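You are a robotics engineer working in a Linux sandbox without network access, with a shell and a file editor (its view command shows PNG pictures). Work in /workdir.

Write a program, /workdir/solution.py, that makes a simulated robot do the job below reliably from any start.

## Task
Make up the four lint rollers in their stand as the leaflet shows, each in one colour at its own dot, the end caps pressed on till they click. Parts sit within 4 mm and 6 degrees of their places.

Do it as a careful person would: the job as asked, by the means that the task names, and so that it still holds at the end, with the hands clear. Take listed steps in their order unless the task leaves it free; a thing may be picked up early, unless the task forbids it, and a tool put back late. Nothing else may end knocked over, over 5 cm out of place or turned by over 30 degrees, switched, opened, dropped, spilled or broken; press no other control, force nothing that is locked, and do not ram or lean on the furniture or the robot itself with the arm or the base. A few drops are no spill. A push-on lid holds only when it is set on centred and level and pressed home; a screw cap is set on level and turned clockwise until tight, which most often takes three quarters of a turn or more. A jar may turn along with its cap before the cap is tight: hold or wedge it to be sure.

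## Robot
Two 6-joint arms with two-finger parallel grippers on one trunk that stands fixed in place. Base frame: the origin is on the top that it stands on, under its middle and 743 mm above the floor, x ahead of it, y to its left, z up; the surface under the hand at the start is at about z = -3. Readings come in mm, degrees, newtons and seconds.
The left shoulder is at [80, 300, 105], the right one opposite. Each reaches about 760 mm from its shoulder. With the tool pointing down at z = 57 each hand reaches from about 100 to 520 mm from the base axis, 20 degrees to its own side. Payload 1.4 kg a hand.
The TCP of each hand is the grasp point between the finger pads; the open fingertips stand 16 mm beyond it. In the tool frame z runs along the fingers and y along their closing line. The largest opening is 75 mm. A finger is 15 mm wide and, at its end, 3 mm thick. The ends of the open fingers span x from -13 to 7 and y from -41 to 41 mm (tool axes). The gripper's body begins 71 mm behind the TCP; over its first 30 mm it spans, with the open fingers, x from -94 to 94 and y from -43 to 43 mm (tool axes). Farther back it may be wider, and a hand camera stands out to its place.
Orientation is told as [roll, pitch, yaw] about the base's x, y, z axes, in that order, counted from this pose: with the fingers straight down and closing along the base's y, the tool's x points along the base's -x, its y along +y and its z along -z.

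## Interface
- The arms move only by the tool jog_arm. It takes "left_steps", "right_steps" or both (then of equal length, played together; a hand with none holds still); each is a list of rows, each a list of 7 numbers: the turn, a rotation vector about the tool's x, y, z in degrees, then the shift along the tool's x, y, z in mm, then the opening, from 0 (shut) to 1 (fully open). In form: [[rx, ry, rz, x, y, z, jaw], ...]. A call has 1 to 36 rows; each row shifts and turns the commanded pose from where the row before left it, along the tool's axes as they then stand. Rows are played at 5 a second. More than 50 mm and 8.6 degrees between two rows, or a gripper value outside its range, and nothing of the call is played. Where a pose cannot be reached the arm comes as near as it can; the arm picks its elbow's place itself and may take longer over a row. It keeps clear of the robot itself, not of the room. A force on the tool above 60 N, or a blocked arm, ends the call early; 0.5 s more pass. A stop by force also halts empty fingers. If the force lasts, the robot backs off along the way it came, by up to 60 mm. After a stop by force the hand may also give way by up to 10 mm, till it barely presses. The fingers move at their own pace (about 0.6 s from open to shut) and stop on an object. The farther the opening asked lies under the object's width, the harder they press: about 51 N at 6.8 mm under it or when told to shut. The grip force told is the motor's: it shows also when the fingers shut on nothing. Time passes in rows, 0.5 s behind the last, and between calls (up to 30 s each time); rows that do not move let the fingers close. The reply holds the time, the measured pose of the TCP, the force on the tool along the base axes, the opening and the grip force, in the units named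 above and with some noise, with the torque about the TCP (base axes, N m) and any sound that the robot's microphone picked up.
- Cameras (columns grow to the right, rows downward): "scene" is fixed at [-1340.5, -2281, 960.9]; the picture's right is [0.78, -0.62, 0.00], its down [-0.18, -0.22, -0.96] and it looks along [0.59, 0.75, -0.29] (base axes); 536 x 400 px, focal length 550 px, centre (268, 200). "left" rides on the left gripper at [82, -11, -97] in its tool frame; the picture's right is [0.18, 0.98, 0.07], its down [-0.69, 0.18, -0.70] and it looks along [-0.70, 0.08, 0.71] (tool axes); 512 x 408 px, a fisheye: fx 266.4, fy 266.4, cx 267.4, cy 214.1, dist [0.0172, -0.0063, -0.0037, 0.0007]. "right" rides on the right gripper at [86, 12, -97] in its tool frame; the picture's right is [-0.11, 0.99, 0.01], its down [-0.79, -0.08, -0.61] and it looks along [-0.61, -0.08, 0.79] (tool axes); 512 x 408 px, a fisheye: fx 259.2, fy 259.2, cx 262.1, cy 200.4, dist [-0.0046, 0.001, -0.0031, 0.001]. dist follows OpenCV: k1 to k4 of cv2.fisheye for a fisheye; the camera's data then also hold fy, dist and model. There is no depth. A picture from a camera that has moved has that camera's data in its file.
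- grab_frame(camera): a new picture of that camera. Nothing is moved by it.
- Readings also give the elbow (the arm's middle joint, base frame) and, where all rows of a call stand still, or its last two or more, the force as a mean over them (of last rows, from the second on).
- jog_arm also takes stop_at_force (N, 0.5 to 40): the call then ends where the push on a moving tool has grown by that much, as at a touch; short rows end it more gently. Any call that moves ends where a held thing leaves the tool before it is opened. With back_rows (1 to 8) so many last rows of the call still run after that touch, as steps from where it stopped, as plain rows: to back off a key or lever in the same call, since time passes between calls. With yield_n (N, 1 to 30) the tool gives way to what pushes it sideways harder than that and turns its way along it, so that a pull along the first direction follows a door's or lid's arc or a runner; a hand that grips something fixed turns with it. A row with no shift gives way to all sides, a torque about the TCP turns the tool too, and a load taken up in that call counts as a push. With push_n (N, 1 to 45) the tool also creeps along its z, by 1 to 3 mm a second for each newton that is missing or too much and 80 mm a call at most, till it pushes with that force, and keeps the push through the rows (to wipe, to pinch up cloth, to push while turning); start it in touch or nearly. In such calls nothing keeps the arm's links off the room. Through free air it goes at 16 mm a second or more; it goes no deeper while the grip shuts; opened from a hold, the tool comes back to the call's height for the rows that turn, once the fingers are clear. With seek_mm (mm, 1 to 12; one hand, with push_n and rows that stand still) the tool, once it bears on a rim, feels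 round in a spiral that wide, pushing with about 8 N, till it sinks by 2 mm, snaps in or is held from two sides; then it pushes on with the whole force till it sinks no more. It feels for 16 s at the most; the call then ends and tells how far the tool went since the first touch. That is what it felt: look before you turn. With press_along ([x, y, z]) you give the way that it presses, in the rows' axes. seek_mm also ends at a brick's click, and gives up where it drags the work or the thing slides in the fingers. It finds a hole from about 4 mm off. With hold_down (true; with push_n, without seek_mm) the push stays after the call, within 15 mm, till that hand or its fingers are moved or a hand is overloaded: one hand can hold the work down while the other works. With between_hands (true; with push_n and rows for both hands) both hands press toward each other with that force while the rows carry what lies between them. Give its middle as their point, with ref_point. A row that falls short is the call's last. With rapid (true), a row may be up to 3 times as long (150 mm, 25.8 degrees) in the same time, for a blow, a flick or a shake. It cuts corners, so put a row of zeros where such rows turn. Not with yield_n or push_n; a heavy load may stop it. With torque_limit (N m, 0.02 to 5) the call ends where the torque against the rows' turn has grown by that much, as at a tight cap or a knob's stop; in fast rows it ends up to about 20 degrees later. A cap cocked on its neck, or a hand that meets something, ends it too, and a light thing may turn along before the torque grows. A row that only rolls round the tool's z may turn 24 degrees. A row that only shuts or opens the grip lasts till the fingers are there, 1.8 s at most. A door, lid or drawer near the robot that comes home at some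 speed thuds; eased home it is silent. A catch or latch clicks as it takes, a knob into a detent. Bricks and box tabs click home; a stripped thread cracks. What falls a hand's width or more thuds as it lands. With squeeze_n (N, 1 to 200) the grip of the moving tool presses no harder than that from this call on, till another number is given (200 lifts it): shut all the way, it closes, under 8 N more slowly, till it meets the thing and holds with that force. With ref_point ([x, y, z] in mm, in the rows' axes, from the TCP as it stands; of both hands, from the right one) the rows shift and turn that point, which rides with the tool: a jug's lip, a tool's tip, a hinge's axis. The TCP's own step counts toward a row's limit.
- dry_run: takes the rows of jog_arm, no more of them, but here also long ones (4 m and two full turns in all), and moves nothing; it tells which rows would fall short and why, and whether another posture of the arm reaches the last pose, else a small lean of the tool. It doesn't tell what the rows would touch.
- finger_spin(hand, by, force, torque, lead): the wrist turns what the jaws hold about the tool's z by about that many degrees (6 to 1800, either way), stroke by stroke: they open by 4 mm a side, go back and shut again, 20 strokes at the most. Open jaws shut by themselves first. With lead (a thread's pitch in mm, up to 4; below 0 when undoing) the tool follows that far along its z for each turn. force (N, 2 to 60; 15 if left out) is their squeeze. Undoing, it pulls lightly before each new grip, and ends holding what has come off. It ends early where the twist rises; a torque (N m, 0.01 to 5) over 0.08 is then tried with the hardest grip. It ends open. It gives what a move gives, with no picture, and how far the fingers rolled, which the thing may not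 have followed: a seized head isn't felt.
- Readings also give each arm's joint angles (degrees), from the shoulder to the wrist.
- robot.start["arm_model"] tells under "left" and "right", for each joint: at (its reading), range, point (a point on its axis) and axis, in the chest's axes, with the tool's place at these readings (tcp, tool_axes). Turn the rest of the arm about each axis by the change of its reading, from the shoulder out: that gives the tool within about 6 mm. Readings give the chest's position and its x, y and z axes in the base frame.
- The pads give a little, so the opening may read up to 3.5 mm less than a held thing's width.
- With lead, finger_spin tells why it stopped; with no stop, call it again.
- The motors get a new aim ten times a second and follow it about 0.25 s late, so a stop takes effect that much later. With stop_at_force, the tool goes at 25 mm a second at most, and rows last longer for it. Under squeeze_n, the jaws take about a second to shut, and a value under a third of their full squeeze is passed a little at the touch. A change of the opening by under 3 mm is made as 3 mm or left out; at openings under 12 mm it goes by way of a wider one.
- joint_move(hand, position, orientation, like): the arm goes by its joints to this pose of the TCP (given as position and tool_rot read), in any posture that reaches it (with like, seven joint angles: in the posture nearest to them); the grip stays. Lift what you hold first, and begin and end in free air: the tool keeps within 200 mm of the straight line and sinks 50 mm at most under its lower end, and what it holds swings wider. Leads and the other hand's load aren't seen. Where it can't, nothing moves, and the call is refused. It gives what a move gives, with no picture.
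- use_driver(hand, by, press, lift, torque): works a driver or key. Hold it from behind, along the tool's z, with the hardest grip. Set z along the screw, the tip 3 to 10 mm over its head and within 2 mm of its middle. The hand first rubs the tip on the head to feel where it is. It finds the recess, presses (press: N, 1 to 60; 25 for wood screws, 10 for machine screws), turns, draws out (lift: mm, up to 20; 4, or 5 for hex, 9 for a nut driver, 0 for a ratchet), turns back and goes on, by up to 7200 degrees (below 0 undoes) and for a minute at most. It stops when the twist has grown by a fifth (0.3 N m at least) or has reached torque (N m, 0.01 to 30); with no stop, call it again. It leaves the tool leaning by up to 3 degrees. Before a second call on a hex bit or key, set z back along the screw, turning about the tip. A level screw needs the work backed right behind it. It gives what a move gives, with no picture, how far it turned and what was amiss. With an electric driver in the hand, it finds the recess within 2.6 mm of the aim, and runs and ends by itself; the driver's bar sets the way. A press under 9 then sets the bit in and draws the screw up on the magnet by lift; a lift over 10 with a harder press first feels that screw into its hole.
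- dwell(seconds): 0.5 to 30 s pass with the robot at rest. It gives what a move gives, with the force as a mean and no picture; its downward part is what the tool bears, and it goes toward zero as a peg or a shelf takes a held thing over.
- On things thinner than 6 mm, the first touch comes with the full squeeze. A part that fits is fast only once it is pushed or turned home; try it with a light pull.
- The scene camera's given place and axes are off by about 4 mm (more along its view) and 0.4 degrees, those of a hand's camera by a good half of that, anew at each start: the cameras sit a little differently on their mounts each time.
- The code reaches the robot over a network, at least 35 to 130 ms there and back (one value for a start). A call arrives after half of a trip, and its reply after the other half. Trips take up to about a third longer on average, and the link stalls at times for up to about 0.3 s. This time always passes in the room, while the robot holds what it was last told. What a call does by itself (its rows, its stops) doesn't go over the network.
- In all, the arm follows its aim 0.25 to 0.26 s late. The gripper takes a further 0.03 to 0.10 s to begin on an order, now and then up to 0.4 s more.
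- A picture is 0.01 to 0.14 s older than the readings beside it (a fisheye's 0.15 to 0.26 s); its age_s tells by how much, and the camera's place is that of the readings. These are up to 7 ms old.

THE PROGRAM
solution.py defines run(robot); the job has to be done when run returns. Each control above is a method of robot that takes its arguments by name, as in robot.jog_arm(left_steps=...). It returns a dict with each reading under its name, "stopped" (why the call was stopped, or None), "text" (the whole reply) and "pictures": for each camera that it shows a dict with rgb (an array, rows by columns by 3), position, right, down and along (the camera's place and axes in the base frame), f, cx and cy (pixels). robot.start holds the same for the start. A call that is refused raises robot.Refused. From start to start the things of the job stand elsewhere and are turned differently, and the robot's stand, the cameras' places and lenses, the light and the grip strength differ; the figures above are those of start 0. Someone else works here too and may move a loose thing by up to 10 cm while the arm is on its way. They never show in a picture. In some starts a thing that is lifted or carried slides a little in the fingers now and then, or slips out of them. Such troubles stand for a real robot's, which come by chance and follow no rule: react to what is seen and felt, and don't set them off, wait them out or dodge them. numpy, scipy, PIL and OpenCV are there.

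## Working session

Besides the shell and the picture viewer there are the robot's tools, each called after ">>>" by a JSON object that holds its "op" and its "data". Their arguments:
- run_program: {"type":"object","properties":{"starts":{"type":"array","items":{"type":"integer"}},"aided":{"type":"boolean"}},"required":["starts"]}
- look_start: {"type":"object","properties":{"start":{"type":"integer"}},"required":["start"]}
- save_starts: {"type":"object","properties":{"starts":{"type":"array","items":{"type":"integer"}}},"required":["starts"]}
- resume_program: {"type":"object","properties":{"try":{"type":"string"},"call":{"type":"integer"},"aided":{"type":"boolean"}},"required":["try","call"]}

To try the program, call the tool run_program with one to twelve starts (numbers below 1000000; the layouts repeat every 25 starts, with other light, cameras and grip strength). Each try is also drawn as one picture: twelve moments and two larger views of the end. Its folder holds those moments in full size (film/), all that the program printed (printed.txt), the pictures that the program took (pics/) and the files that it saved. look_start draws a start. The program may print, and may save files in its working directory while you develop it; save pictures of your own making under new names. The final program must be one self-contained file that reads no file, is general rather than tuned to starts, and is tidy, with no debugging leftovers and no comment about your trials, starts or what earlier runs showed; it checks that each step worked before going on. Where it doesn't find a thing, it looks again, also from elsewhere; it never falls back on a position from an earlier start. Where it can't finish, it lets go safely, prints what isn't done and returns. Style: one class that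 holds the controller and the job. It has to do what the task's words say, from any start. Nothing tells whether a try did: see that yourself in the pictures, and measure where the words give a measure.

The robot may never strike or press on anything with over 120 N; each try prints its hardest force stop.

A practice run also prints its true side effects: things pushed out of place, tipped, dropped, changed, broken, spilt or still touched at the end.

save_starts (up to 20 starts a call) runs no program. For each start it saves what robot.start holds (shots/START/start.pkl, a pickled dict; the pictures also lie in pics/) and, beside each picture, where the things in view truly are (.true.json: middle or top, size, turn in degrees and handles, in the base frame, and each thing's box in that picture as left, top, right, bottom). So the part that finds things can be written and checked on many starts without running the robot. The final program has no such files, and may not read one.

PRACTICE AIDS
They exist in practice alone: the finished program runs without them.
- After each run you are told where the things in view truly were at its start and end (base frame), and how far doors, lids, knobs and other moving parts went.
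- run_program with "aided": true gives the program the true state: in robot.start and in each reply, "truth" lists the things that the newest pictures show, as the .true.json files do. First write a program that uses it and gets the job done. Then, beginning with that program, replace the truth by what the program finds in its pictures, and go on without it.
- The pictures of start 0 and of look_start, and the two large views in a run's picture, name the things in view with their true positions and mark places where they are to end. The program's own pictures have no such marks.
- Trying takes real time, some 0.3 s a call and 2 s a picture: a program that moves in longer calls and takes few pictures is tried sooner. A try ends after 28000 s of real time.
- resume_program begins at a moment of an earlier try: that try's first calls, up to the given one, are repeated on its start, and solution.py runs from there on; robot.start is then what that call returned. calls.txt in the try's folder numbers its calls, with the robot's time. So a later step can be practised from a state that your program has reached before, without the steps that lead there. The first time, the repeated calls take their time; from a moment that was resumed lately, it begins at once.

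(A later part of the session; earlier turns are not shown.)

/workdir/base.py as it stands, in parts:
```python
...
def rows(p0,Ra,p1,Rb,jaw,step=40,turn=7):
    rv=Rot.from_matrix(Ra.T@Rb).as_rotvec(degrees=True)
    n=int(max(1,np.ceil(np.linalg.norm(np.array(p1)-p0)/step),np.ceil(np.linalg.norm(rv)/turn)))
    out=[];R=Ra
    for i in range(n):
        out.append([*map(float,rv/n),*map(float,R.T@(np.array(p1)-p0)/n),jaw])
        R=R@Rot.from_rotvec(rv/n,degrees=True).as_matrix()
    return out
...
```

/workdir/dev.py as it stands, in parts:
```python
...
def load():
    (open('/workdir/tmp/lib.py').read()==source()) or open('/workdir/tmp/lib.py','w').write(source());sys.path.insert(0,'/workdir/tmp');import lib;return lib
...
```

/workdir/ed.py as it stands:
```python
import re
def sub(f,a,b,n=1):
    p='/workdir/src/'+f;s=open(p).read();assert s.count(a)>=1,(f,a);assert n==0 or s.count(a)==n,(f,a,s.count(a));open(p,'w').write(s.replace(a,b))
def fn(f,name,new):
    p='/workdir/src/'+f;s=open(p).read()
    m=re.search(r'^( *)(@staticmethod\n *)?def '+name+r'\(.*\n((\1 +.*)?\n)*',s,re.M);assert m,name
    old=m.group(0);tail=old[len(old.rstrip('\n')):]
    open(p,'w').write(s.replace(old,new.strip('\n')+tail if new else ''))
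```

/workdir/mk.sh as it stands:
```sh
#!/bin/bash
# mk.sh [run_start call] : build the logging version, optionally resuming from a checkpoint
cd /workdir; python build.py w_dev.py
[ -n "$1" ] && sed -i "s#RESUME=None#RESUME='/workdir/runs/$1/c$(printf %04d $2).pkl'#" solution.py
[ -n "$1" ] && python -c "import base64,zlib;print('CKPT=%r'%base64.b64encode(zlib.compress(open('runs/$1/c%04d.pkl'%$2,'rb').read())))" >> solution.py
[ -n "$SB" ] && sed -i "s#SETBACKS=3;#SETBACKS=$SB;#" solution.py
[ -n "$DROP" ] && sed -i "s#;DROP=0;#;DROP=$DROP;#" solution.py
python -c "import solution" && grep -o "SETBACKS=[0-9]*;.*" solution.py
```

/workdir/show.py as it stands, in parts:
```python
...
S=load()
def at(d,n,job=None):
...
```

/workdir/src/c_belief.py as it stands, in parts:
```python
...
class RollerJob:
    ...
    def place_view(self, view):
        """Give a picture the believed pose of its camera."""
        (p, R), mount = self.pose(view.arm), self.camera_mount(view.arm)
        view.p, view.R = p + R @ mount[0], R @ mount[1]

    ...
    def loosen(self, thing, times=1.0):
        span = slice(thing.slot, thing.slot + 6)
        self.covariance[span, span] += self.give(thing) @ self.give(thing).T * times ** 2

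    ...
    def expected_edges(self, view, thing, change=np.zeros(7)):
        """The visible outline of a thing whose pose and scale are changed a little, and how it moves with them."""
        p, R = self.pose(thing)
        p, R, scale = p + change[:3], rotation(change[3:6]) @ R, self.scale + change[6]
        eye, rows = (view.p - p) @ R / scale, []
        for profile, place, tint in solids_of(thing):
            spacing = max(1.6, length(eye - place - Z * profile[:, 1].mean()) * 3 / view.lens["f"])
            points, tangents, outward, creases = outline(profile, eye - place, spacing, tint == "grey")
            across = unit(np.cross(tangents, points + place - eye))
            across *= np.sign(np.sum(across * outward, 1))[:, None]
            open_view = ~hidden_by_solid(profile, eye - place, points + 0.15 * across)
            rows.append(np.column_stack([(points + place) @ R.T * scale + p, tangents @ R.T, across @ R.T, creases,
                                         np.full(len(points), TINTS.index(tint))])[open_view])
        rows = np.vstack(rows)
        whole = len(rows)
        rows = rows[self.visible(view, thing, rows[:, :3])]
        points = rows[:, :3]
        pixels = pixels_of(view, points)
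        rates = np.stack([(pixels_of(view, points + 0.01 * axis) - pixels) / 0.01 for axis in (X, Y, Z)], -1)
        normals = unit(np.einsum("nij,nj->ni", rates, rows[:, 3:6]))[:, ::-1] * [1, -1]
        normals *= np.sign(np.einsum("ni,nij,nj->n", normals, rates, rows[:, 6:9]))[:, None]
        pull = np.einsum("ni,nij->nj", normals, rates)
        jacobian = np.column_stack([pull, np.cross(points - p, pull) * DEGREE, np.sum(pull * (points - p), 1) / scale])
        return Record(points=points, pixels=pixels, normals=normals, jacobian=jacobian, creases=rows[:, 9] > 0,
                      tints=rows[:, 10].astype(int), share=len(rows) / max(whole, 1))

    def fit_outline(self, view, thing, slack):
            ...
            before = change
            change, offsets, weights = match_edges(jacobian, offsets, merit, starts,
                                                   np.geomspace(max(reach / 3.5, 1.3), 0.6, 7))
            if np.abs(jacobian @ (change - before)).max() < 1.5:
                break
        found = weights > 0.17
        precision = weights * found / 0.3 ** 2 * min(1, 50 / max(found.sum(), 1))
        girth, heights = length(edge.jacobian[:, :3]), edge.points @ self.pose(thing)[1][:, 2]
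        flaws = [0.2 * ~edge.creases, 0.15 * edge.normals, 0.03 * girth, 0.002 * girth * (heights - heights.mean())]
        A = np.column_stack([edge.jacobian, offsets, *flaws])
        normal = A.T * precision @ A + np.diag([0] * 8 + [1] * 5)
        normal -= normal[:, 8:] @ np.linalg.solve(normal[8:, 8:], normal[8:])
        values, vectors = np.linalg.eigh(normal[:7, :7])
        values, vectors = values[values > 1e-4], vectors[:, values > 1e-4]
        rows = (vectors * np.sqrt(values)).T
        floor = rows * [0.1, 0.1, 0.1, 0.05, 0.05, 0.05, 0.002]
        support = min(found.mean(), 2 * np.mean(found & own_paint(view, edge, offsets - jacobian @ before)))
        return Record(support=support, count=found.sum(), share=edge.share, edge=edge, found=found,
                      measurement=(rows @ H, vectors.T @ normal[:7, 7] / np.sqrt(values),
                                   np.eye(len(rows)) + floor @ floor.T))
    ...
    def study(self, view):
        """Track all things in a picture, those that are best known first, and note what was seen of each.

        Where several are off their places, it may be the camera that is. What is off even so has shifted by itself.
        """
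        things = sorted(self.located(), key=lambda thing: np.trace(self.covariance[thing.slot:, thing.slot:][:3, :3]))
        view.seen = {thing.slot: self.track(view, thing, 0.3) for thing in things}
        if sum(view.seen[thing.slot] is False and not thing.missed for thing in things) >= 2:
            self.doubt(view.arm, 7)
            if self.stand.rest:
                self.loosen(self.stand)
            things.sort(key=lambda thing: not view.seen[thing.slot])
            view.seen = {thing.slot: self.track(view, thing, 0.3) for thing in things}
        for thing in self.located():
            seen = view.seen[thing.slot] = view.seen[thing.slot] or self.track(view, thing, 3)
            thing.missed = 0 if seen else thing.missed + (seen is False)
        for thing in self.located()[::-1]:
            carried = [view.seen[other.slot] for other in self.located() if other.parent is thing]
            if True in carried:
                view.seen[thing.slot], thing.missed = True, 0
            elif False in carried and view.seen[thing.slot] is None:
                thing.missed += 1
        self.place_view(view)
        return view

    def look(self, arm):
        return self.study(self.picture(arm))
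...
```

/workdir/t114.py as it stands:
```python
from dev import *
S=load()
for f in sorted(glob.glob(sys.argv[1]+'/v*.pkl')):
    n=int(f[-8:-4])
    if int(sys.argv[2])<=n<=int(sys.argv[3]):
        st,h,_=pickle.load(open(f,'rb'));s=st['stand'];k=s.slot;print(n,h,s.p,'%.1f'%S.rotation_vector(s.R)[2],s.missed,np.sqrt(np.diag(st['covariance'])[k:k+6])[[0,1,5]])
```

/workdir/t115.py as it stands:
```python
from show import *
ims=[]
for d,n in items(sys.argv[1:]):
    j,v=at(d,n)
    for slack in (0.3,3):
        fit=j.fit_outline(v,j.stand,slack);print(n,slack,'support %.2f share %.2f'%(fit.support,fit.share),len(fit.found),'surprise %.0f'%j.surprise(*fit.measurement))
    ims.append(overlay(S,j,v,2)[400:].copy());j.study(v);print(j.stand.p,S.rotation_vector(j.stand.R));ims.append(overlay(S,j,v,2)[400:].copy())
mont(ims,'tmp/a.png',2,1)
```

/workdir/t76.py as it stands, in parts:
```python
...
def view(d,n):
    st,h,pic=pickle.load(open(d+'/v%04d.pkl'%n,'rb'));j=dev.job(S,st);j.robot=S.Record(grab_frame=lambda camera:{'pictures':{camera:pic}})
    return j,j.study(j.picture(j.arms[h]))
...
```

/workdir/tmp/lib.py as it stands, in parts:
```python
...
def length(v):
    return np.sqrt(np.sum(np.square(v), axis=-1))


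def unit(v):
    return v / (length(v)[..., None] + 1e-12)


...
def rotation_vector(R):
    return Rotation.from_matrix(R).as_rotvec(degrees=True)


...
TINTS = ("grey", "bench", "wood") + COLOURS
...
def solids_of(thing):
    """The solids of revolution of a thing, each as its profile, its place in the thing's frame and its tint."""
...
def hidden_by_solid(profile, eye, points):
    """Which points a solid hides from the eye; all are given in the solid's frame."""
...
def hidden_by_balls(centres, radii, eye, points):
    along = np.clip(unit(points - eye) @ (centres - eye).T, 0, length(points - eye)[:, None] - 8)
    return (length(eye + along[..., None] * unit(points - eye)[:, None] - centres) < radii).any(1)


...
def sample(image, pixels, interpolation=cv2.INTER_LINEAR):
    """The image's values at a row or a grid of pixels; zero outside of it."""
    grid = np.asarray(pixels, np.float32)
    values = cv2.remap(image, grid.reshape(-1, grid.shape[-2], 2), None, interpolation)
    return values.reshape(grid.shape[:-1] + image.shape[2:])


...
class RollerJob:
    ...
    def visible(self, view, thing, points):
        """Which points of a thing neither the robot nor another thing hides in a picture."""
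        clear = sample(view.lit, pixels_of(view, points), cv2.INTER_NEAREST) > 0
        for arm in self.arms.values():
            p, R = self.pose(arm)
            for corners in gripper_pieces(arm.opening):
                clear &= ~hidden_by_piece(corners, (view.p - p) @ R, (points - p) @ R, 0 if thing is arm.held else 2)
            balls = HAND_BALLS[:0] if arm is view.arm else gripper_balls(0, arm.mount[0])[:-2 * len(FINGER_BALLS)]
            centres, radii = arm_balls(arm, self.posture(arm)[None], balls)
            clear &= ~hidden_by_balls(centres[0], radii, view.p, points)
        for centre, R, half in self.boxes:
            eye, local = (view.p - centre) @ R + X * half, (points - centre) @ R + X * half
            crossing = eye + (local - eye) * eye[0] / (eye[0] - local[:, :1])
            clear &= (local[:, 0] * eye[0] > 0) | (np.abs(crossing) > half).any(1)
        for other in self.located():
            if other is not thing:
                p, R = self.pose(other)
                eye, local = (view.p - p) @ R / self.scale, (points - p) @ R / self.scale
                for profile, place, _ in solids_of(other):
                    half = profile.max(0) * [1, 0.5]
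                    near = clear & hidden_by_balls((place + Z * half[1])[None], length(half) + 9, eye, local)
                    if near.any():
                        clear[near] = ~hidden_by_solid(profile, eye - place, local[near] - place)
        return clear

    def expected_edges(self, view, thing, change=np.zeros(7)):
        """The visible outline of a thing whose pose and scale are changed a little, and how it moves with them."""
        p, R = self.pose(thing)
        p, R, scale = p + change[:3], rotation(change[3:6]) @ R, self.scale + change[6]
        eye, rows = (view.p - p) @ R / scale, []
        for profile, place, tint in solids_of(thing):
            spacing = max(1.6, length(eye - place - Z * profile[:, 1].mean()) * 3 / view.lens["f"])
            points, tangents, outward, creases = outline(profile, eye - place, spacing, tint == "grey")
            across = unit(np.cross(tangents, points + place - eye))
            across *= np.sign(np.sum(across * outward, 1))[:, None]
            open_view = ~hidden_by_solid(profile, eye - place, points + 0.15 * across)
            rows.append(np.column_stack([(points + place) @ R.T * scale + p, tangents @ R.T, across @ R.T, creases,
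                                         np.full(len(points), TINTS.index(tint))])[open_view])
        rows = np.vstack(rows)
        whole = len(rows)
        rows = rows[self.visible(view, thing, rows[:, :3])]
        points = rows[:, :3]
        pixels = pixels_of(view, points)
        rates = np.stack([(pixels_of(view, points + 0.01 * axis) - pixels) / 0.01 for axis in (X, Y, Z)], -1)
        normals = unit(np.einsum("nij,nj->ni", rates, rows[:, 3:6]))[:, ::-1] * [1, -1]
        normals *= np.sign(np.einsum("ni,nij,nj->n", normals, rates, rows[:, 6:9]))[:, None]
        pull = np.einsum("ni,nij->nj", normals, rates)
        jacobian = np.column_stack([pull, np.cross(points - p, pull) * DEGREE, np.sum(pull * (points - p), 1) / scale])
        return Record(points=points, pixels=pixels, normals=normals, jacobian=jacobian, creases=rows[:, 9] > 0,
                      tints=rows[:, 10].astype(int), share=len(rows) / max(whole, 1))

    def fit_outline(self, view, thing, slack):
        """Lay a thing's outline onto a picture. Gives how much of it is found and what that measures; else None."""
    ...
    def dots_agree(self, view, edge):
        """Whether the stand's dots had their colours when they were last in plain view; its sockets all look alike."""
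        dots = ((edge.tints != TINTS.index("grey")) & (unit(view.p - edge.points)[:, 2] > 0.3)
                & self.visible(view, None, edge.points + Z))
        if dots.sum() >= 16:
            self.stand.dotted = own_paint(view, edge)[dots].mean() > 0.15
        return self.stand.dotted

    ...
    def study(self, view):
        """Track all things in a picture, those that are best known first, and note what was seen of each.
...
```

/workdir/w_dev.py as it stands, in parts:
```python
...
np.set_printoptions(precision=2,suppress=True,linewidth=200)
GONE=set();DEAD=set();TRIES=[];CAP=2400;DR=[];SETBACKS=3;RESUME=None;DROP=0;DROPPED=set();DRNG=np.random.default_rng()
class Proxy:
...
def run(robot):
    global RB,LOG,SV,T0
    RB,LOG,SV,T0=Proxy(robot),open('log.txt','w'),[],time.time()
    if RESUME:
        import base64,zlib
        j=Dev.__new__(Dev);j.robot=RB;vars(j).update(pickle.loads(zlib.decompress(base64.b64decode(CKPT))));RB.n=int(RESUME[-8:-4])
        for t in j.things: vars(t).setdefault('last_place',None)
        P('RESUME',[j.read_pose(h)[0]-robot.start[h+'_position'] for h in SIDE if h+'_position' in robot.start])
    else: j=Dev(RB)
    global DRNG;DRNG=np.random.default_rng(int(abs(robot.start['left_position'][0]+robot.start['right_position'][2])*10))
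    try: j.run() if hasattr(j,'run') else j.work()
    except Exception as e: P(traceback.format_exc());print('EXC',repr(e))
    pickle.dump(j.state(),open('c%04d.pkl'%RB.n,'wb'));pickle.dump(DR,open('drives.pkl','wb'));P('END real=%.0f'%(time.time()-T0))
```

View /workdir/tmp/a.png

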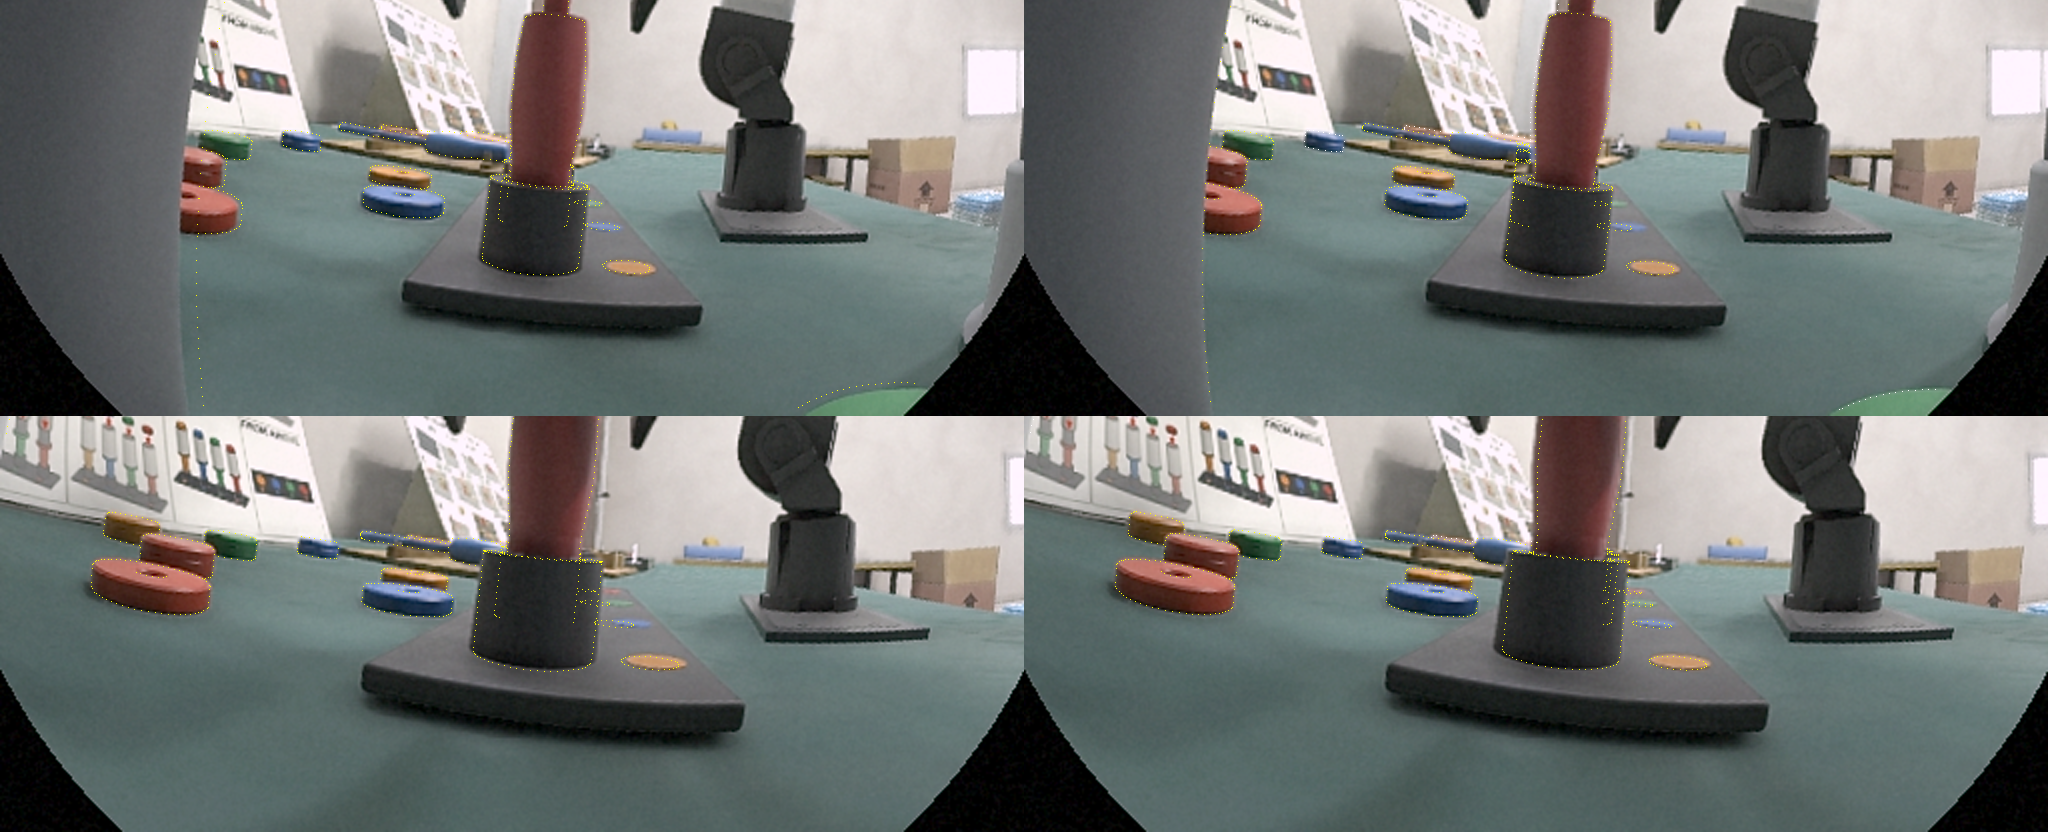

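```bash
cd /workdir; sed -n '333,400p' src/a_geometry.py
```

```text
    frames = turn(2, np.degrees(rows[:, 0] + bearing))
    radial, around = frames[..., 0], frames[..., 1]
    return (radial * rows[:, 1:2] + Z * rows[:, 2:3], radial * rows[:, 3:4] + Z * rows[:, 4:5] + around * rows[:, 5:6],
            radial * rows[:, 6:7] + Z * rows[:, 7:8], rows[:, 8] > 0)


def hidden_by_solid(profile, eye, points):
    """Which points a solid hides from the eye; all are given in the solid's frame."""
    edges = np.roll(profile, -1, 0) - profile
    nr, nz = unit(edges[:, ::-1] * [1, -1]).T
    rays = points - eye
    offset = nr * profile[:, 0] + nz * (profile[:, 1] - eye[2])
    a = nr ** 2 * np.sum(rays[:, :2] ** 2, 1)[:, None] - (nz * rays[:, 2:]) ** 2
    b = nr ** 2 * (rays[:, :2] @ eye[:2])[:, None] + offset * nz * rays[:, 2:]
    c = nr ** 2 * (eye[:2] @ eye[:2]) - offset ** 2
    root = np.sqrt(np.maximum(b * b - a * c, 0))
    t = np.stack([-b - root, -b + root]) / (a + 1e-12)
    hits = eye + t[..., None] * rays[:, None]
    dr, dz = np.hypot(hits[..., 0], hits[..., 1]) - profile[:, 0], hits[..., 2] - profile[:, 1]
    share = (dr * edges[:, 0] + dz * edges[:, 1]) / np.sum(edges ** 2, 1)
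    on_face = (np.abs(nr * dr + nz * dz) < 0.02) & (share >= 0) & (share <= 1)
    return (on_face & (t > 0) & (t < 1 - 2 / length(rays)[:, None])).any((0, 2))


def hidden_by_piece(corners, eye, points, margin):
    """Which points a convex piece, grown by the margin, hides from the eye."""
    planes = ConvexHull(corners).equations
    rate = (points - eye) @ planes[:, :3].T
    t = -(planes[:, :3] @ eye + planes[:, 3] - margin) / (rate + 1e-12)
    enter, leave = np.where(rate < 0, t, 0).max(1), np.where(rate > 0, t, 1).min(1)
    return (enter < leave) & (enter < 1 - 5 / length(points - eye))


def hidden_by_balls(centres, radii, eye, points):
    along = np.clip(unit(points - eye) @ (centres - eye).T, 0, length(points - eye)[:, None] - 8)
    return (length(eye + along[..., None] * unit(points - eye)[:, None] - centres) < radii).any(1)
```

```bash
cd /workdir; export OMP_NUM_THREADS=1; cat > e1.py <<'E'
from ed import *
sub('a_geometry.py','''    return (length(eye + along[..., None] * unit(points - eye)[:, None] - centres) < radii).any(1)
''','''    return (length(eye + along[..., None] * unit(points - eye)[:, None] - centres) < radii).any(1)


def hidden_by_thing(thing, eye, points):
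    """Which points a thing hides from the eye; all are given in the thing's frame."""
    hidden = np.zeros(len(points), bool)
    for profile, place, _ in solids_of(thing):
        half = profile.max(0) * [1, 0.5]
        near = ~hidden & hidden_by_balls((place + Z * half[1])[None], length(half) + 9, eye, points)
        if near.any():
            hidden[near] = hidden_by_solid(profile, eye - place, points[near] - place)
    return hidden
''')
sub('c_belief.py','''                eye, local = (view.p - p) @ R / self.scale, (points - p) @ R / self.scale
                for profile, place, _ in solids_of(other):
                    half = profile.max(0) * [1, 0.5]
                    near = clear & hidden_by_balls((place + Z * half[1])[None], length(half) + 9, eye, local)
                    if near.any():
                        clear[near] = ~hidden_by_solid(profile, eye - place, local[near] - place)
''','''                R = R / self.scale
                clear[clear] = ~hidden_by_thing(other, (view.p - p) @ R, (points[clear] - p) @ R)
''')
sub('c_belief.py','''~hidden_by_solid(profile, eye - place, points + 0.15 * across)''','''~hidden_by_thing(thing, eye, place + points + 0.15 * across)''')
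sub('c_belief.py','''        dots = ((edge.tints != TINTS.index("grey")) & (unit(view.p - edge.points)[:, 2] > 0.3)
                & self.visible(view, None, edge.points + Z))
''','''        dots = (edge.tints != TINTS.index("grey")) & (unit(view.p - edge.points)[:, 2] > 0.3)
''')
E
cp tmp/lib.py tmp/lib_old.py; python e1.py; python -c "
import numpy as np
a=np.array([1,0,1,1,0,1],bool);a[a]=np.array([0,1,0,1],bool);print(a)"; python -c "import dev;dev.load()"; python t115.py 037_21:164 167
cat > t116.py <<'E'
from show import *
import random,lib_old
random.seed(int(sys.argv[1]));out=[]
for d in sys.argv[2:]:
    fs=sorted(glob.glob(d+'/v*.pkl'))
    for f in random.sample(fs[:70],20):
        r=[]
        for cls in (lib_old.RollerJob,S.RollerJob):
            j,v=at(d,int(f[-8:-4]));j.__class__=cls
            if not j.stand.rest: break
            p,R=j.stand.p.copy(),j.stand.R.copy();t=time.time();j.study(v);t=time.time()-t;fit=j.fit_outline(v,j.stand,.3)
            r+=[v.seen[j.stand.slot],fit.support if fit else -1,fit.share if fit else -1,abs(S.rotation_vector(j.stand.R@R.T)[2]),t]
        if r: out.append([d[5:],f[-8:-4]]+r)
a=np.array([[o[3],o[8],o[5],o[10],o[6],o[11]] for o in out if o[3]>0 and o[8]>0]);print(len(out),len(a),a.mean(0),a[:,2:4].max(0))
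for o in out:
    if o[2]!=o[7] or max(o[5],o[10])>1: print(*[round(x,2) if isinstance(x,float) else x for x in o])
E
(timeout 500 python t116.py 1 runs/037_start{46,96,131} runs/036_start{20,45,71} runs/033_start{106,36} &  timeout 500 python t116.py 2 runs/031_start* runs/032_start{81,26}; wait)
```

```text
[False False  True False False  True]
164 0.3 support 0.83 share 0.53 180 surprise 21
164 3 support 0.84 share 0.53 178 surprise 23
[ 192.05 -187.38   -4.85] [ -0.01   0.06 102.23]
167 0.3 support 0.75 share 0.55 214 surprise 25
167 3 support 0.79 share 0.58 230 surprise 195
[ 200.23 -185.64   -4.71] [  0.04   0.05 106.83]
154 120 [0.74 0.76 0.08 0.13 0.19 0.19] [1.59 4.42]
031_start27 0191 True 0.74 0.46 1.5 0.27 True 0.74 0.46 1.5 0.28
031_start27 0118 True 0.73 0.95 1.59 0.23 True 0.73 0.95 3.07 0.32
031_start42 0200 True 0.75 0.84 1.09 0.28 True 0.75 0.84 1.09 0.28
032_start26 0356 None 0.61 0.2 0.0 0.18 True 0.86 0.49 4.42 0.18
160 119 [0.78 0.8  0.15 0.16 0.19 0.19] [3.69 3.71]
037_start46 0262 True 0.89 0.68 1.09 0.22 True 0.92 0.68 1.08 0.2
037_start46 0261 True 0.76 0.54 1.2 0.32 True 0.76 0.54 1.2 0.32
036_start20 0202 True 0.73 0.49 0.01 0.21 None 0.8 0.44 0.0 0.21
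036_start45 0164 True 0.79 0.48 3.69 0.24 True 0.86 0.49 3.71 0.28
036_start71 0221 True 0.77 0.57 1.02 0.29 True 0.77 0.57 1.02 0.29
033_start106 0289 True 0.84 0.8 1.7 0.26 True 0.84 0.8 1.71 0.25
033_start36 0313 True 0.71 0.44 1.08 0.33 True 0.76 0.48 1.08 0.33
```

```bash
cd /workdir; export OMP_NUM_THREADS=1; python t114.py runs/032_start26 335 385; echo; python t114.py runs/036_start45 155 185; echo;  python t114.py runs/031_start27 108 140; python t115.py 032_26:356 036_45:164 031_27:118
```

```text
339 right [210.67 -36.21   0.74] -91.5 0 [0.71 0.72 0.16]
340 left [210.3  -36.28   0.74] -91.5 0 [0.67 0.67 0.14]
345 left [210.3  -36.08   0.72] -91.6 0 [0.72 0.72 0.17]
346 right [210.13 -35.84   0.72] -91.6 0 [0.67 0.67 0.14]
353 right [210.16 -36.05   0.71] -91.6 0 [0.66 0.66 0.13]
356 right [210.19 -36.07   0.7 ] -91.6 0 [0.65 0.66 0.13]
362 right [210.18 -36.07   0.68] -91.6 0 [0.65 0.66 0.13]
366 right [210.17 -36.07   0.67] -91.6 0 [0.65 0.66 0.13]
369 right [210.24 -36.12   0.7 ] -91.6 0 [0.65 0.65 0.13]
370 left [210.26 -36.17   0.71] -91.6 0 [0.65 0.65 0.13]
374 right [210.29 -36.16   0.73] -91.6 0 [0.71 0.72 0.17]
375 left [210.4  -36.39   0.73] -91.5 0 [0.67 0.68 0.15]
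383 left [210.53 -36.22   0.73] -91.5 0 [0.72 0.73 0.18]
384 right [210.65 -36.16   0.74] -91.6 0 [0.68 0.67 0.17]

157 left [ 161.22 -120.51   -5.46] 104.1 0 [0.88 1.33 0.27]
164 left [ 161.61 -120.24   -5.35] 104.3 0 [0.79 0.87 0.21]
170 left [ 154.78 -120.79   -5.33] 100.6 0 [1.08 1.47 0.39]
174 left [ 155.05 -122.18   -5.28] 100.4 0 [0.75 0.77 0.17]
175 right [ 155.05 -121.97   -5.21] 100.3 0 [0.74 0.75 0.16]
184 left [ 154.9  -122.13   -5.21] 100.3 0 [0.78 0.8  0.19]
185 right [ 154.89 -122.01   -5.16] 100.5 0 [0.74 0.75 0.16]

108 left [ 274.51 -116.11   -0.51] 90.1 0 [0.78 0.76 0.18]
109 right [ 274.4  -115.88   -0.49] 90.1 0 [0.73 0.72 0.15]
118 left [ 279.49 -115.92   -0.5 ] 93.0 0 [1.23 0.81 0.57]
122 left [ 278.07 -116.12   -0.33] 91.4 0 [0.84 0.74 0.23]
128 left [ 277.85 -116.22   -0.25] 91.2 0 [0.8  0.73 0.2 ]
133 left [ 273.83 -114.62   -0.19] 89.9 0 [0.76 0.8  0.17]
136 left [ 274.15 -115.26   -0.23] 89.9 0 [0.74 0.74 0.16]
137 right [ 274.23 -115.48   -0.18] 89.9 0 [0.72 0.7  0.15]
356 0.3 support 0.86 share 0.20 92 surprise 47
356 3 support 0.85 share 0.47 80 surprise 126
[222.45 -32.42   0.71] [  0.03  -0.1  -95.99]
164 0.3 support 0.75 share 0.47 219 surprise 86
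164 3 support 0.85 share 0.49 229 surprise 329
[ 154.74 -120.81   -5.33] [  0.01   0.05 100.61]
118 0.3 support 0.75 share 0.95 511 surprise 54
118 3 support 0.75 share 0.93 495 surprise 53
[ 275.89 -117.7    -0.36] [ 0.05  0.06 89.91]
```

View /workdir/tmp/a.png

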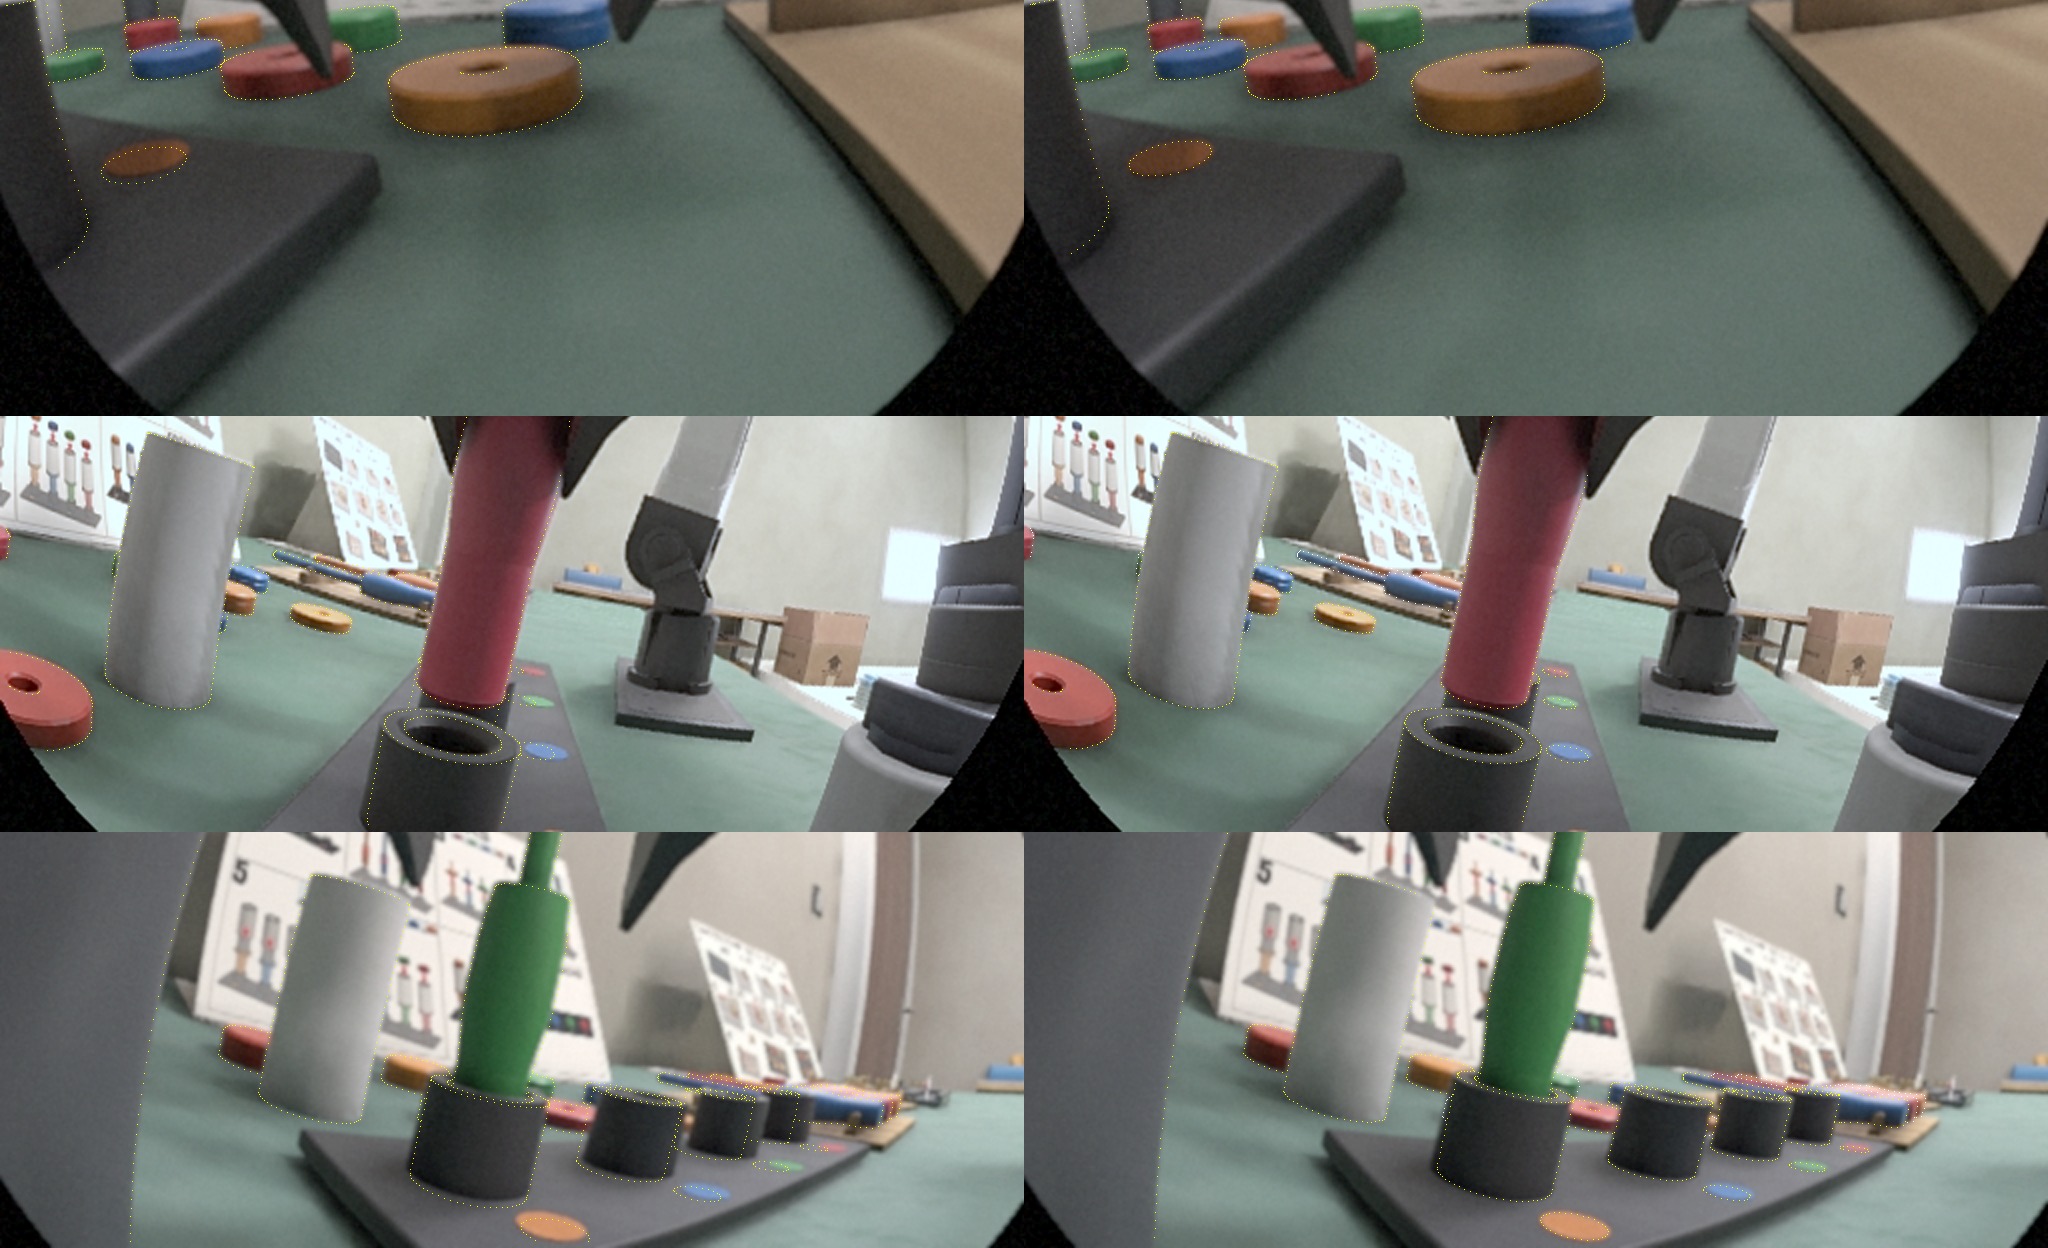

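```bash
cd /workdir; export OMP_NUM_THREADS=1; cat > e1.py <<'E'
from ed import *
sub('c_belief.py','''        flaws = [0.2 * ~edge.creases, 0.15 * edge.normals, 0.03 * girth, 0.002 * girth * (heights - heights.mean())]
        A = np.column_stack([edge.jacobian, offsets, *flaws])
        normal = A.T * precision @ A + np.diag([0] * 8 + [1] * 5)
''','''        flaws = [0.2 * ~edge.creases, 0.15 * edge.normals, 0.03 * girth, 0.002 * girth * (heights - heights.mean()),
                 edge.jacobian[:, :2] * edge.dots[:, None]]
        A = np.column_stack([edge.jacobian, offsets, *flaws])
        normal = A.T * precision @ A + np.diag(np.arange(A.shape[1]) >= 8)
''')
sub('c_belief.py','''        return Record(points=points, pixels=pixels, normals=normals, jacobian=jacobian, creases=rows[:, 9] > 0,
                      tints=rows[:, 10].astype(int), share=len(rows) / max(whole, 1))
''','''        tints = rows[:, 10].astype(int)
        return Record(points=points, pixels=pixels, normals=normals, jacobian=jacobian, creases=rows[:, 9] > 0,
                      tints=tints, dots=(tints != TINTS.index("grey")) & (thing is self.stand),
                      share=len(rows) / max(whole, 1))
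''')
sub('c_belief.py','''        dots = (edge.tints != TINTS.index("grey")) & (unit(view.p - edge.points)[:, 2] > 0.3)
''','''        dots = edge.dots & (unit(view.p - edge.points)[:, 2] > 0.3)
''')
E
python e1.py; python -c "import dev;dev.load()"; python t115.py 032_26:356 036_45:164 031_27:118 109 036_45:153 037_21:164 167
(timeout 500 python t116.py 3 runs/037_start{46,96,131} runs/036_start{20,45,71} runs/033_start{106,36,37,50,54,57} &  timeout 500 python t116.py 4 runs/031_start* runs/032_start{81,26} runs/033_start{58,59} runs/030_start{34,39}; wait)
```

```text
356 0.3 support 0.86 share 0.20 92 surprise 6
356 3 support 0.85 share 0.47 80 surprise 43
[217.36 -31.67   0.71] [  0.02  -0.07 -93.65]
164 0.3 support 0.75 share 0.47 219 surprise 48
164 3 support 0.85 share 0.49 229 surprise 280
[ 161.61 -120.05   -5.34] [  0.02   0.03 104.3 ]
118 0.3 support 0.75 share 0.95 511 surprise 44
118 3 support 0.75 share 0.93 495 surprise 44
[ 275.53 -117.2    -0.33] [ 0.03  0.1  89.84]
109 0.3 support 0.83 share 0.52 366 surprise 44
109 3 support 0.84 share 0.52 369 surprise 62
[ 278.54 -115.83   -0.5 ] [ 0.06  0.02 92.58]
153 0.3 support 0.77 share 0.54 198 surprise 16
153 3 support 0.78 share 0.54 197 surprise 17
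[ 154.18 -121.32   -5.47] [ -0.     0.03 100.53]
164 0.3 support 0.83 share 0.53 180 surprise 9
164 3 support 0.84 share 0.53 178 surprise 10
[ 191.91 -185.12   -4.81] [ -0.01   0.04 102.05]
167 0.3 support 0.75 share 0.55 214 surprise 18
167 3 support 0.79 share 0.58 230 surprise 166
[ 200.35 -183.85   -4.72] [ -0.01  -0.01 106.63]
233 161 [0.77 0.78 0.15 0.16 0.16 0.16] [6.28 6.27]
031_start27 0128 True 0.75 0.78 1.25 0.28 True 0.77 0.77 1.25 0.29
031_start27 0118 True 0.73 0.95 1.59 0.22 True 0.73 0.95 3.15 0.32
031_start42 0127 None 0.69 0.41 0.0 0.15 True 0.69 0.42 0.01 0.12
031_start42 0122 None 0.67 0.29 0.0 0.13 True 0.67 0.3 0.03 0.11
031_start56 0088 True 0.67 0.78 6.28 0.2 True 0.67 0.78 6.27 0.21
031_start56 0102 None 0.73 0.24 0.0 0.11 True 0.74 0.25 0.08 0.1
032_start81 0248 True 0.68 0.73 4.37 0.14 True 0.68 0.73 4.35 0.14
032_start81 0262 None 0.81 0.35 0.0 0.12 True 0.79 0.36 0.03 0.09
033_start58 0188 None 0.85 0.22 0.0 0.09 True 0.87 0.23 0.18 0.07
030_start34 0219 True 0.89 0.54 1.87 0.21 True 0.89 0.54 1.87 0.21
240 183 [0.78 0.8  0.13 0.1  0.16 0.15] [3.69 3.09]
037_start96 0088 True 0.71 0.77 1.7 0.17 True 0.71 0.77 1.71 0.16
037_start131 0262 True 0.91 0.74 1.04 0.2 True 0.93 0.74 1.06 0.2
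037_start131 0179 None 0.85 0.17 0.01 0.15 True 0.85 0.18 0.07 0.1
036_start45 0164 True 0.79 0.48 3.69 0.22 True 0.73 0.45 0.02 0.16
036_start71 0221 True 0.77 0.57 1.02 0.23 True 0.66 0.56 0.33 0.23
036_start71 0089 True 0.71 0.72 3.08 0.16 True 0.71 0.72 3.09 0.16
033_start106 0208 None 0.87 0.19 0.0 0.13 True 0.87 0.2 0.05 0.08
033_start57 0272 None 0.63 0.13 0.0 0.15 True 0.77 0.13 0.03 0.13
```

```bash
cd /workdir; export OMP_NUM_THREADS=1; python t115.py 031_27:109 036_45:156; grep -n -E "^(10[0-9]|11[0-8]) " runs/031_start27/log.txt | cut -c1-120
```

```text
109 0.3 support 0.83 share 0.52 366 surprise 44
109 3 support 0.84 share 0.52 369 surprise 62
[ 278.54 -115.83   -0.5 ] [ 0.06  0.02 92.58]
156 0.3 support 0.81 share 0.52 218 surprise 27
156 3 support 0.78 share 0.53 227 surprise 108
[ 161.85 -119.87   -5.35] [  0.01   0.01 104.44]
15:100    glide [279.    2.6 157.5] err [-0.2 -0.2 -0.4] F [0.3, -0.7, 1.3]
16:100     over mouth 2.6 [ 0.11 -0.53]
17:100     over mouth 2.6 [ 0.11 -0.53]
18:101    glide [278.8   2.4 143.5] err [0.4 0.2 1.1] F [0.3, -0.3, 1.1]
19:101     over mouth -9.9 [0.63 0.28]
20:101     over mouth -9.9 [0.63 0.28]
21:102   look right seen 11 missed ('| held', True) [112.89   0.42   5.95] [-1.    0.   -0.01]
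22:103   look left seen 12 missed ('| held', True) [112.81   0.4    6.14] [-1.    0.   -0.01]
23:103     over mouth -10.3 [-0.12  0.08]
24:103     over mouth -10.3 [-0.12  0.08]
25:104    glide [279.1   3.  123.4] err [0.4 0.2 1.9] F [0.2, 0.6, 1.8]
26:105  jaws [25.8] 26.3 0.0
27:106    glide [232.8 -15.2 126. ] err [ 0.7 -0.1 -0.5] F [1.4, 2.8, -1.8]
28:108   look left seen 12 missed
29:109   look right seen 10 missed
30:109     over mouth -30.2 [-0.45  0.84]
31:109     over mouth -30.2 [-0.45  0.84]
32:109  placed -0.17175273274235278 [-0.45  0.84  0.  ] tilt 0.2
33:109 MOVE t=149 real=172 ghandle left ('handle', 'green') merit 4.4 lean 65 h 70 slide 0 [122.  -9.  12.] [-62.  17.  
34:118   look left seen 9 missed
```

View /workdir/tmp/a.png

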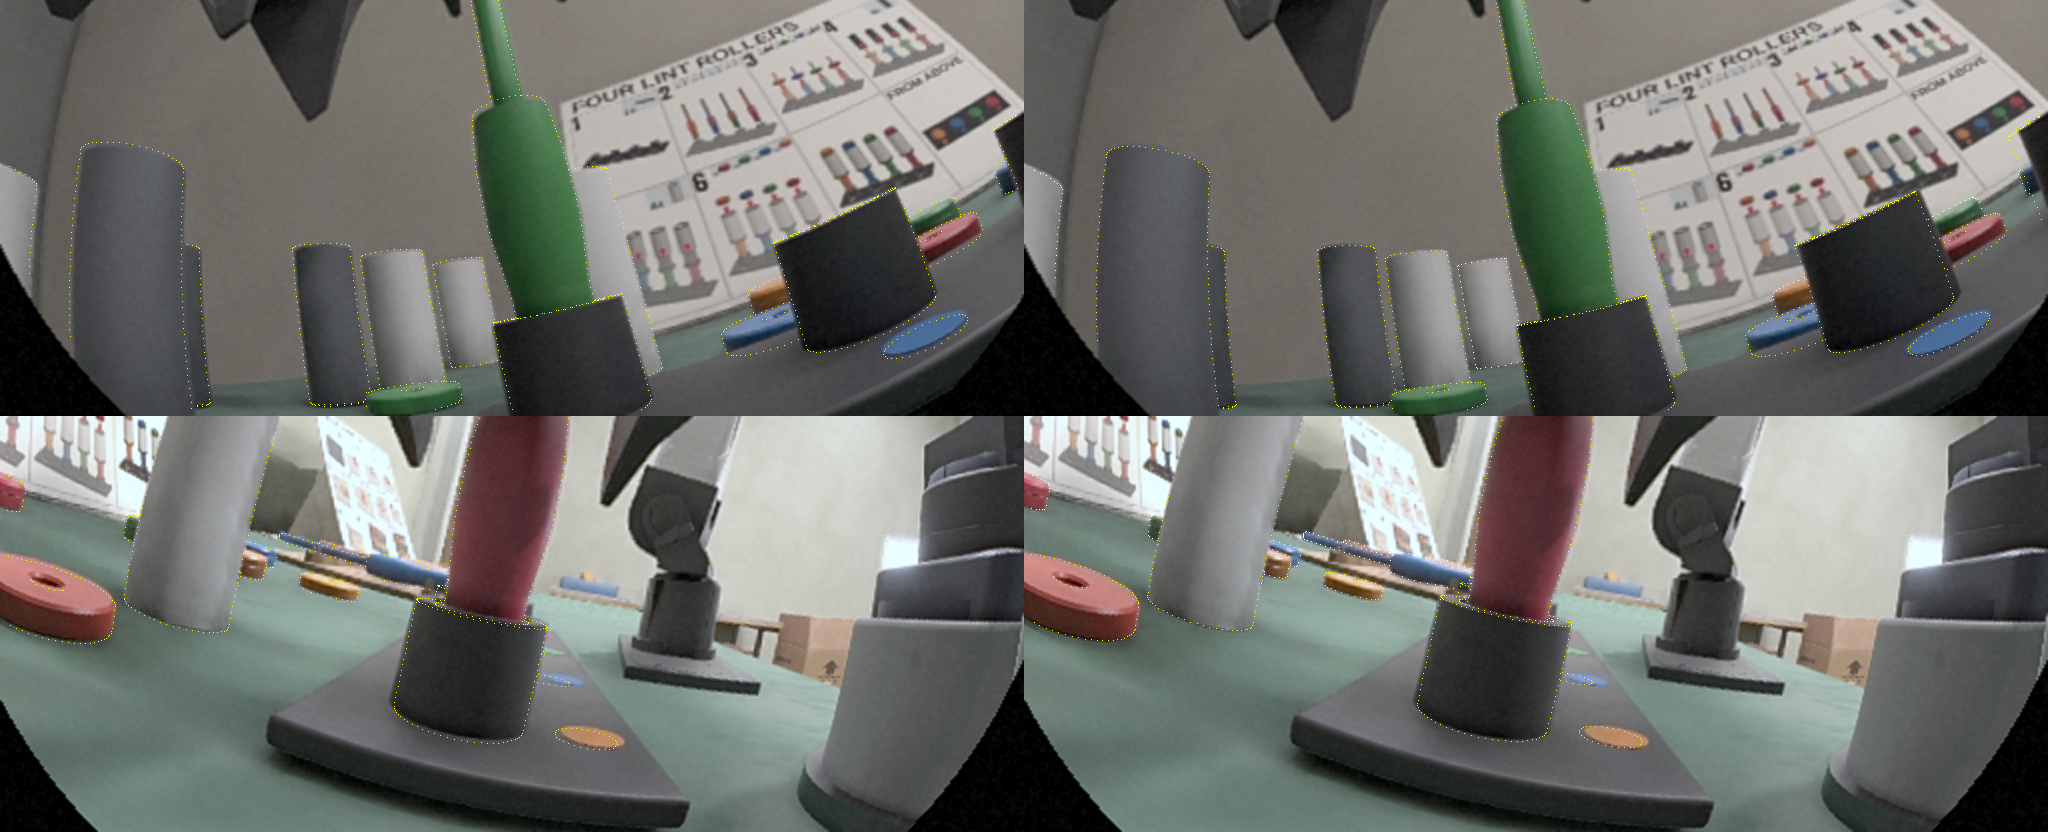

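```bash
cd /workdir; export OMP_NUM_THREADS=1; cat > e1.py <<'E'
from ed import *
sub('c_belief.py','''                thing.missed += 1
        self.place_view(view)
''','''                thing.missed += 1
        if view.seen.get(self.stand.slot) is False:
            self.loosen(self.stand, 2)
        self.place_view(view)
''')
E
python e1.py; python -c "import dev;dev.load()"; sed -i "s/        for t in j.things: vars(t).setdefault('last_place',None)/        vars(j.stand).setdefault('dotted',True)/" w_dev.py; ls runs/036_start46/c00*; SB=12 ./mk.sh 036_start46 87; sed -i 's/CAP=2400/CAP=420/' solution.py
```

```text
runs/036_start46/c0076.pkl
runs/036_start46/c0087.pkl
SETBACKS=12;RESUME='/workdir/runs/036_start46/c0087.pkl';DROP=0;DROPPED=set();DRNG=np.random.default_rng()
```

>>> {"op": "resume_program", "data": {"try": "036_start46", "call": 87}}

```text
start 46: the program ran to its end; ended at 652 s after 333 calls; force stops 0; side effects: roller handle2 is still touched; picture: runs/038_start46/film.png
truly, at the start (base frame, mm): roller stand middle [183.0, -198.0, 14.0], turned -87.0 degrees; orange roller handle middle [388.0, -484.0, 18.0], turned -87.0 degrees; orange guard ring middle [321.0, -242.0, 0.0], turned -144.0 degrees; roller core middle [393.0, 134.0, 42.0], turned -6.0 degrees; sticky refill middle [269.0, 57.0, 42.0], turned -101.0 degrees; blue roller handle middle [383.0, -387.0, 18.0], turned -87.0 degrees; blue guard ring middle [273.0, -160.0, 0.0], turned 41.0 degrees; roller core middle [264.0, 192.0, 42.0], turned -64.0 degrees; sticky refill middle [438.0, 244.0, 42.0], turned 145.0 degrees; green roller handle middle [390.0, -531.0, 18.0], turned -88.0 degrees; green guard ring middle [90.0, 27.0, 0.0], turned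 -163.0 degrees; roller core middle [193.0, 74.0, 42.0], turned -169.0 degrees; sticky refill middle [433.0, 66.0, 42.0], turned -95.0 degrees; red roller handle middle [385.0, -434.0, 18.0], turned -87.0 degrees; red guard ring middle [304.0, -35.0, 0.0], turned -3.0 degrees; roller core middle [555.0, 156.0, 42.0], turned -55.0 degrees
truly, at the end (base frame, mm): roller stand middle [193.0, -267.0, 14.0], turned -88.0 degrees; orange roller handle middle [121.0, -64.0, 8.0], turned -58.0 degrees; orange guard ring middle [321.0, -242.0, 0.0], turned -144.0 degrees; sticky refill middle [269.0, 57.0, 42.0], turned -101.0 degrees; blue roller handle middle [319.0, 121.0, 8.0], turned 2.0 degrees; blue guard ring middle [273.0, -160.0, 0.0], turned 41.0 degrees; roller core middle [264.0, 192.0, 42.0], turned -64.0 degrees; green roller handle middle [202.0, -305.0, 103.0], turned -55.0 degrees; green guard ring middle [90.0, 27.0, 0.0], turned -163.0 degrees; roller core middle [193.0, 74.0, 42.0], turned -169.0 degrees; sticky refill middle [433.0, 66.0, 42.0], turned -95.0 degrees; red roller handle middle [200.0, 252.0, 8.0], turned -28.0 degrees; roller core middle [555.0, 156.0, 42.0], turned -55.0 degrees; orange end cap middle [456.0, -103.0, 3.0], turned -165.0 degrees; blue end cap middle [471.0, -307.0, 3.0], turned 56.0 degrees; green end cap middle [435.0, -173.0, 3.0], turned 110.0 degrees
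Setback: the red handle does not go on
Setback: stopped in row 7 (right hand): the held thing left the tool; the commanded pose is now the measured one
Setback: call cap
Setback: call cap
Setback: call cap
Setback: call cap
Setback: call cap
Setback: call cap
Setback: call cap
Setback: call cap
Setback: call cap
Setback: call cap
Setback: call cap
Stopped: call cap
While clearing away: call cap
While clearing away: call cap
While clearing away: call cap
While clearing away: call cap
Not done: no handle at red, orange, green, blue; no ring at red, orange, green, blue; no core at red, orange, green, blue; no refill at red, orange, green, blue; no cap at red, orange, green, blue
```

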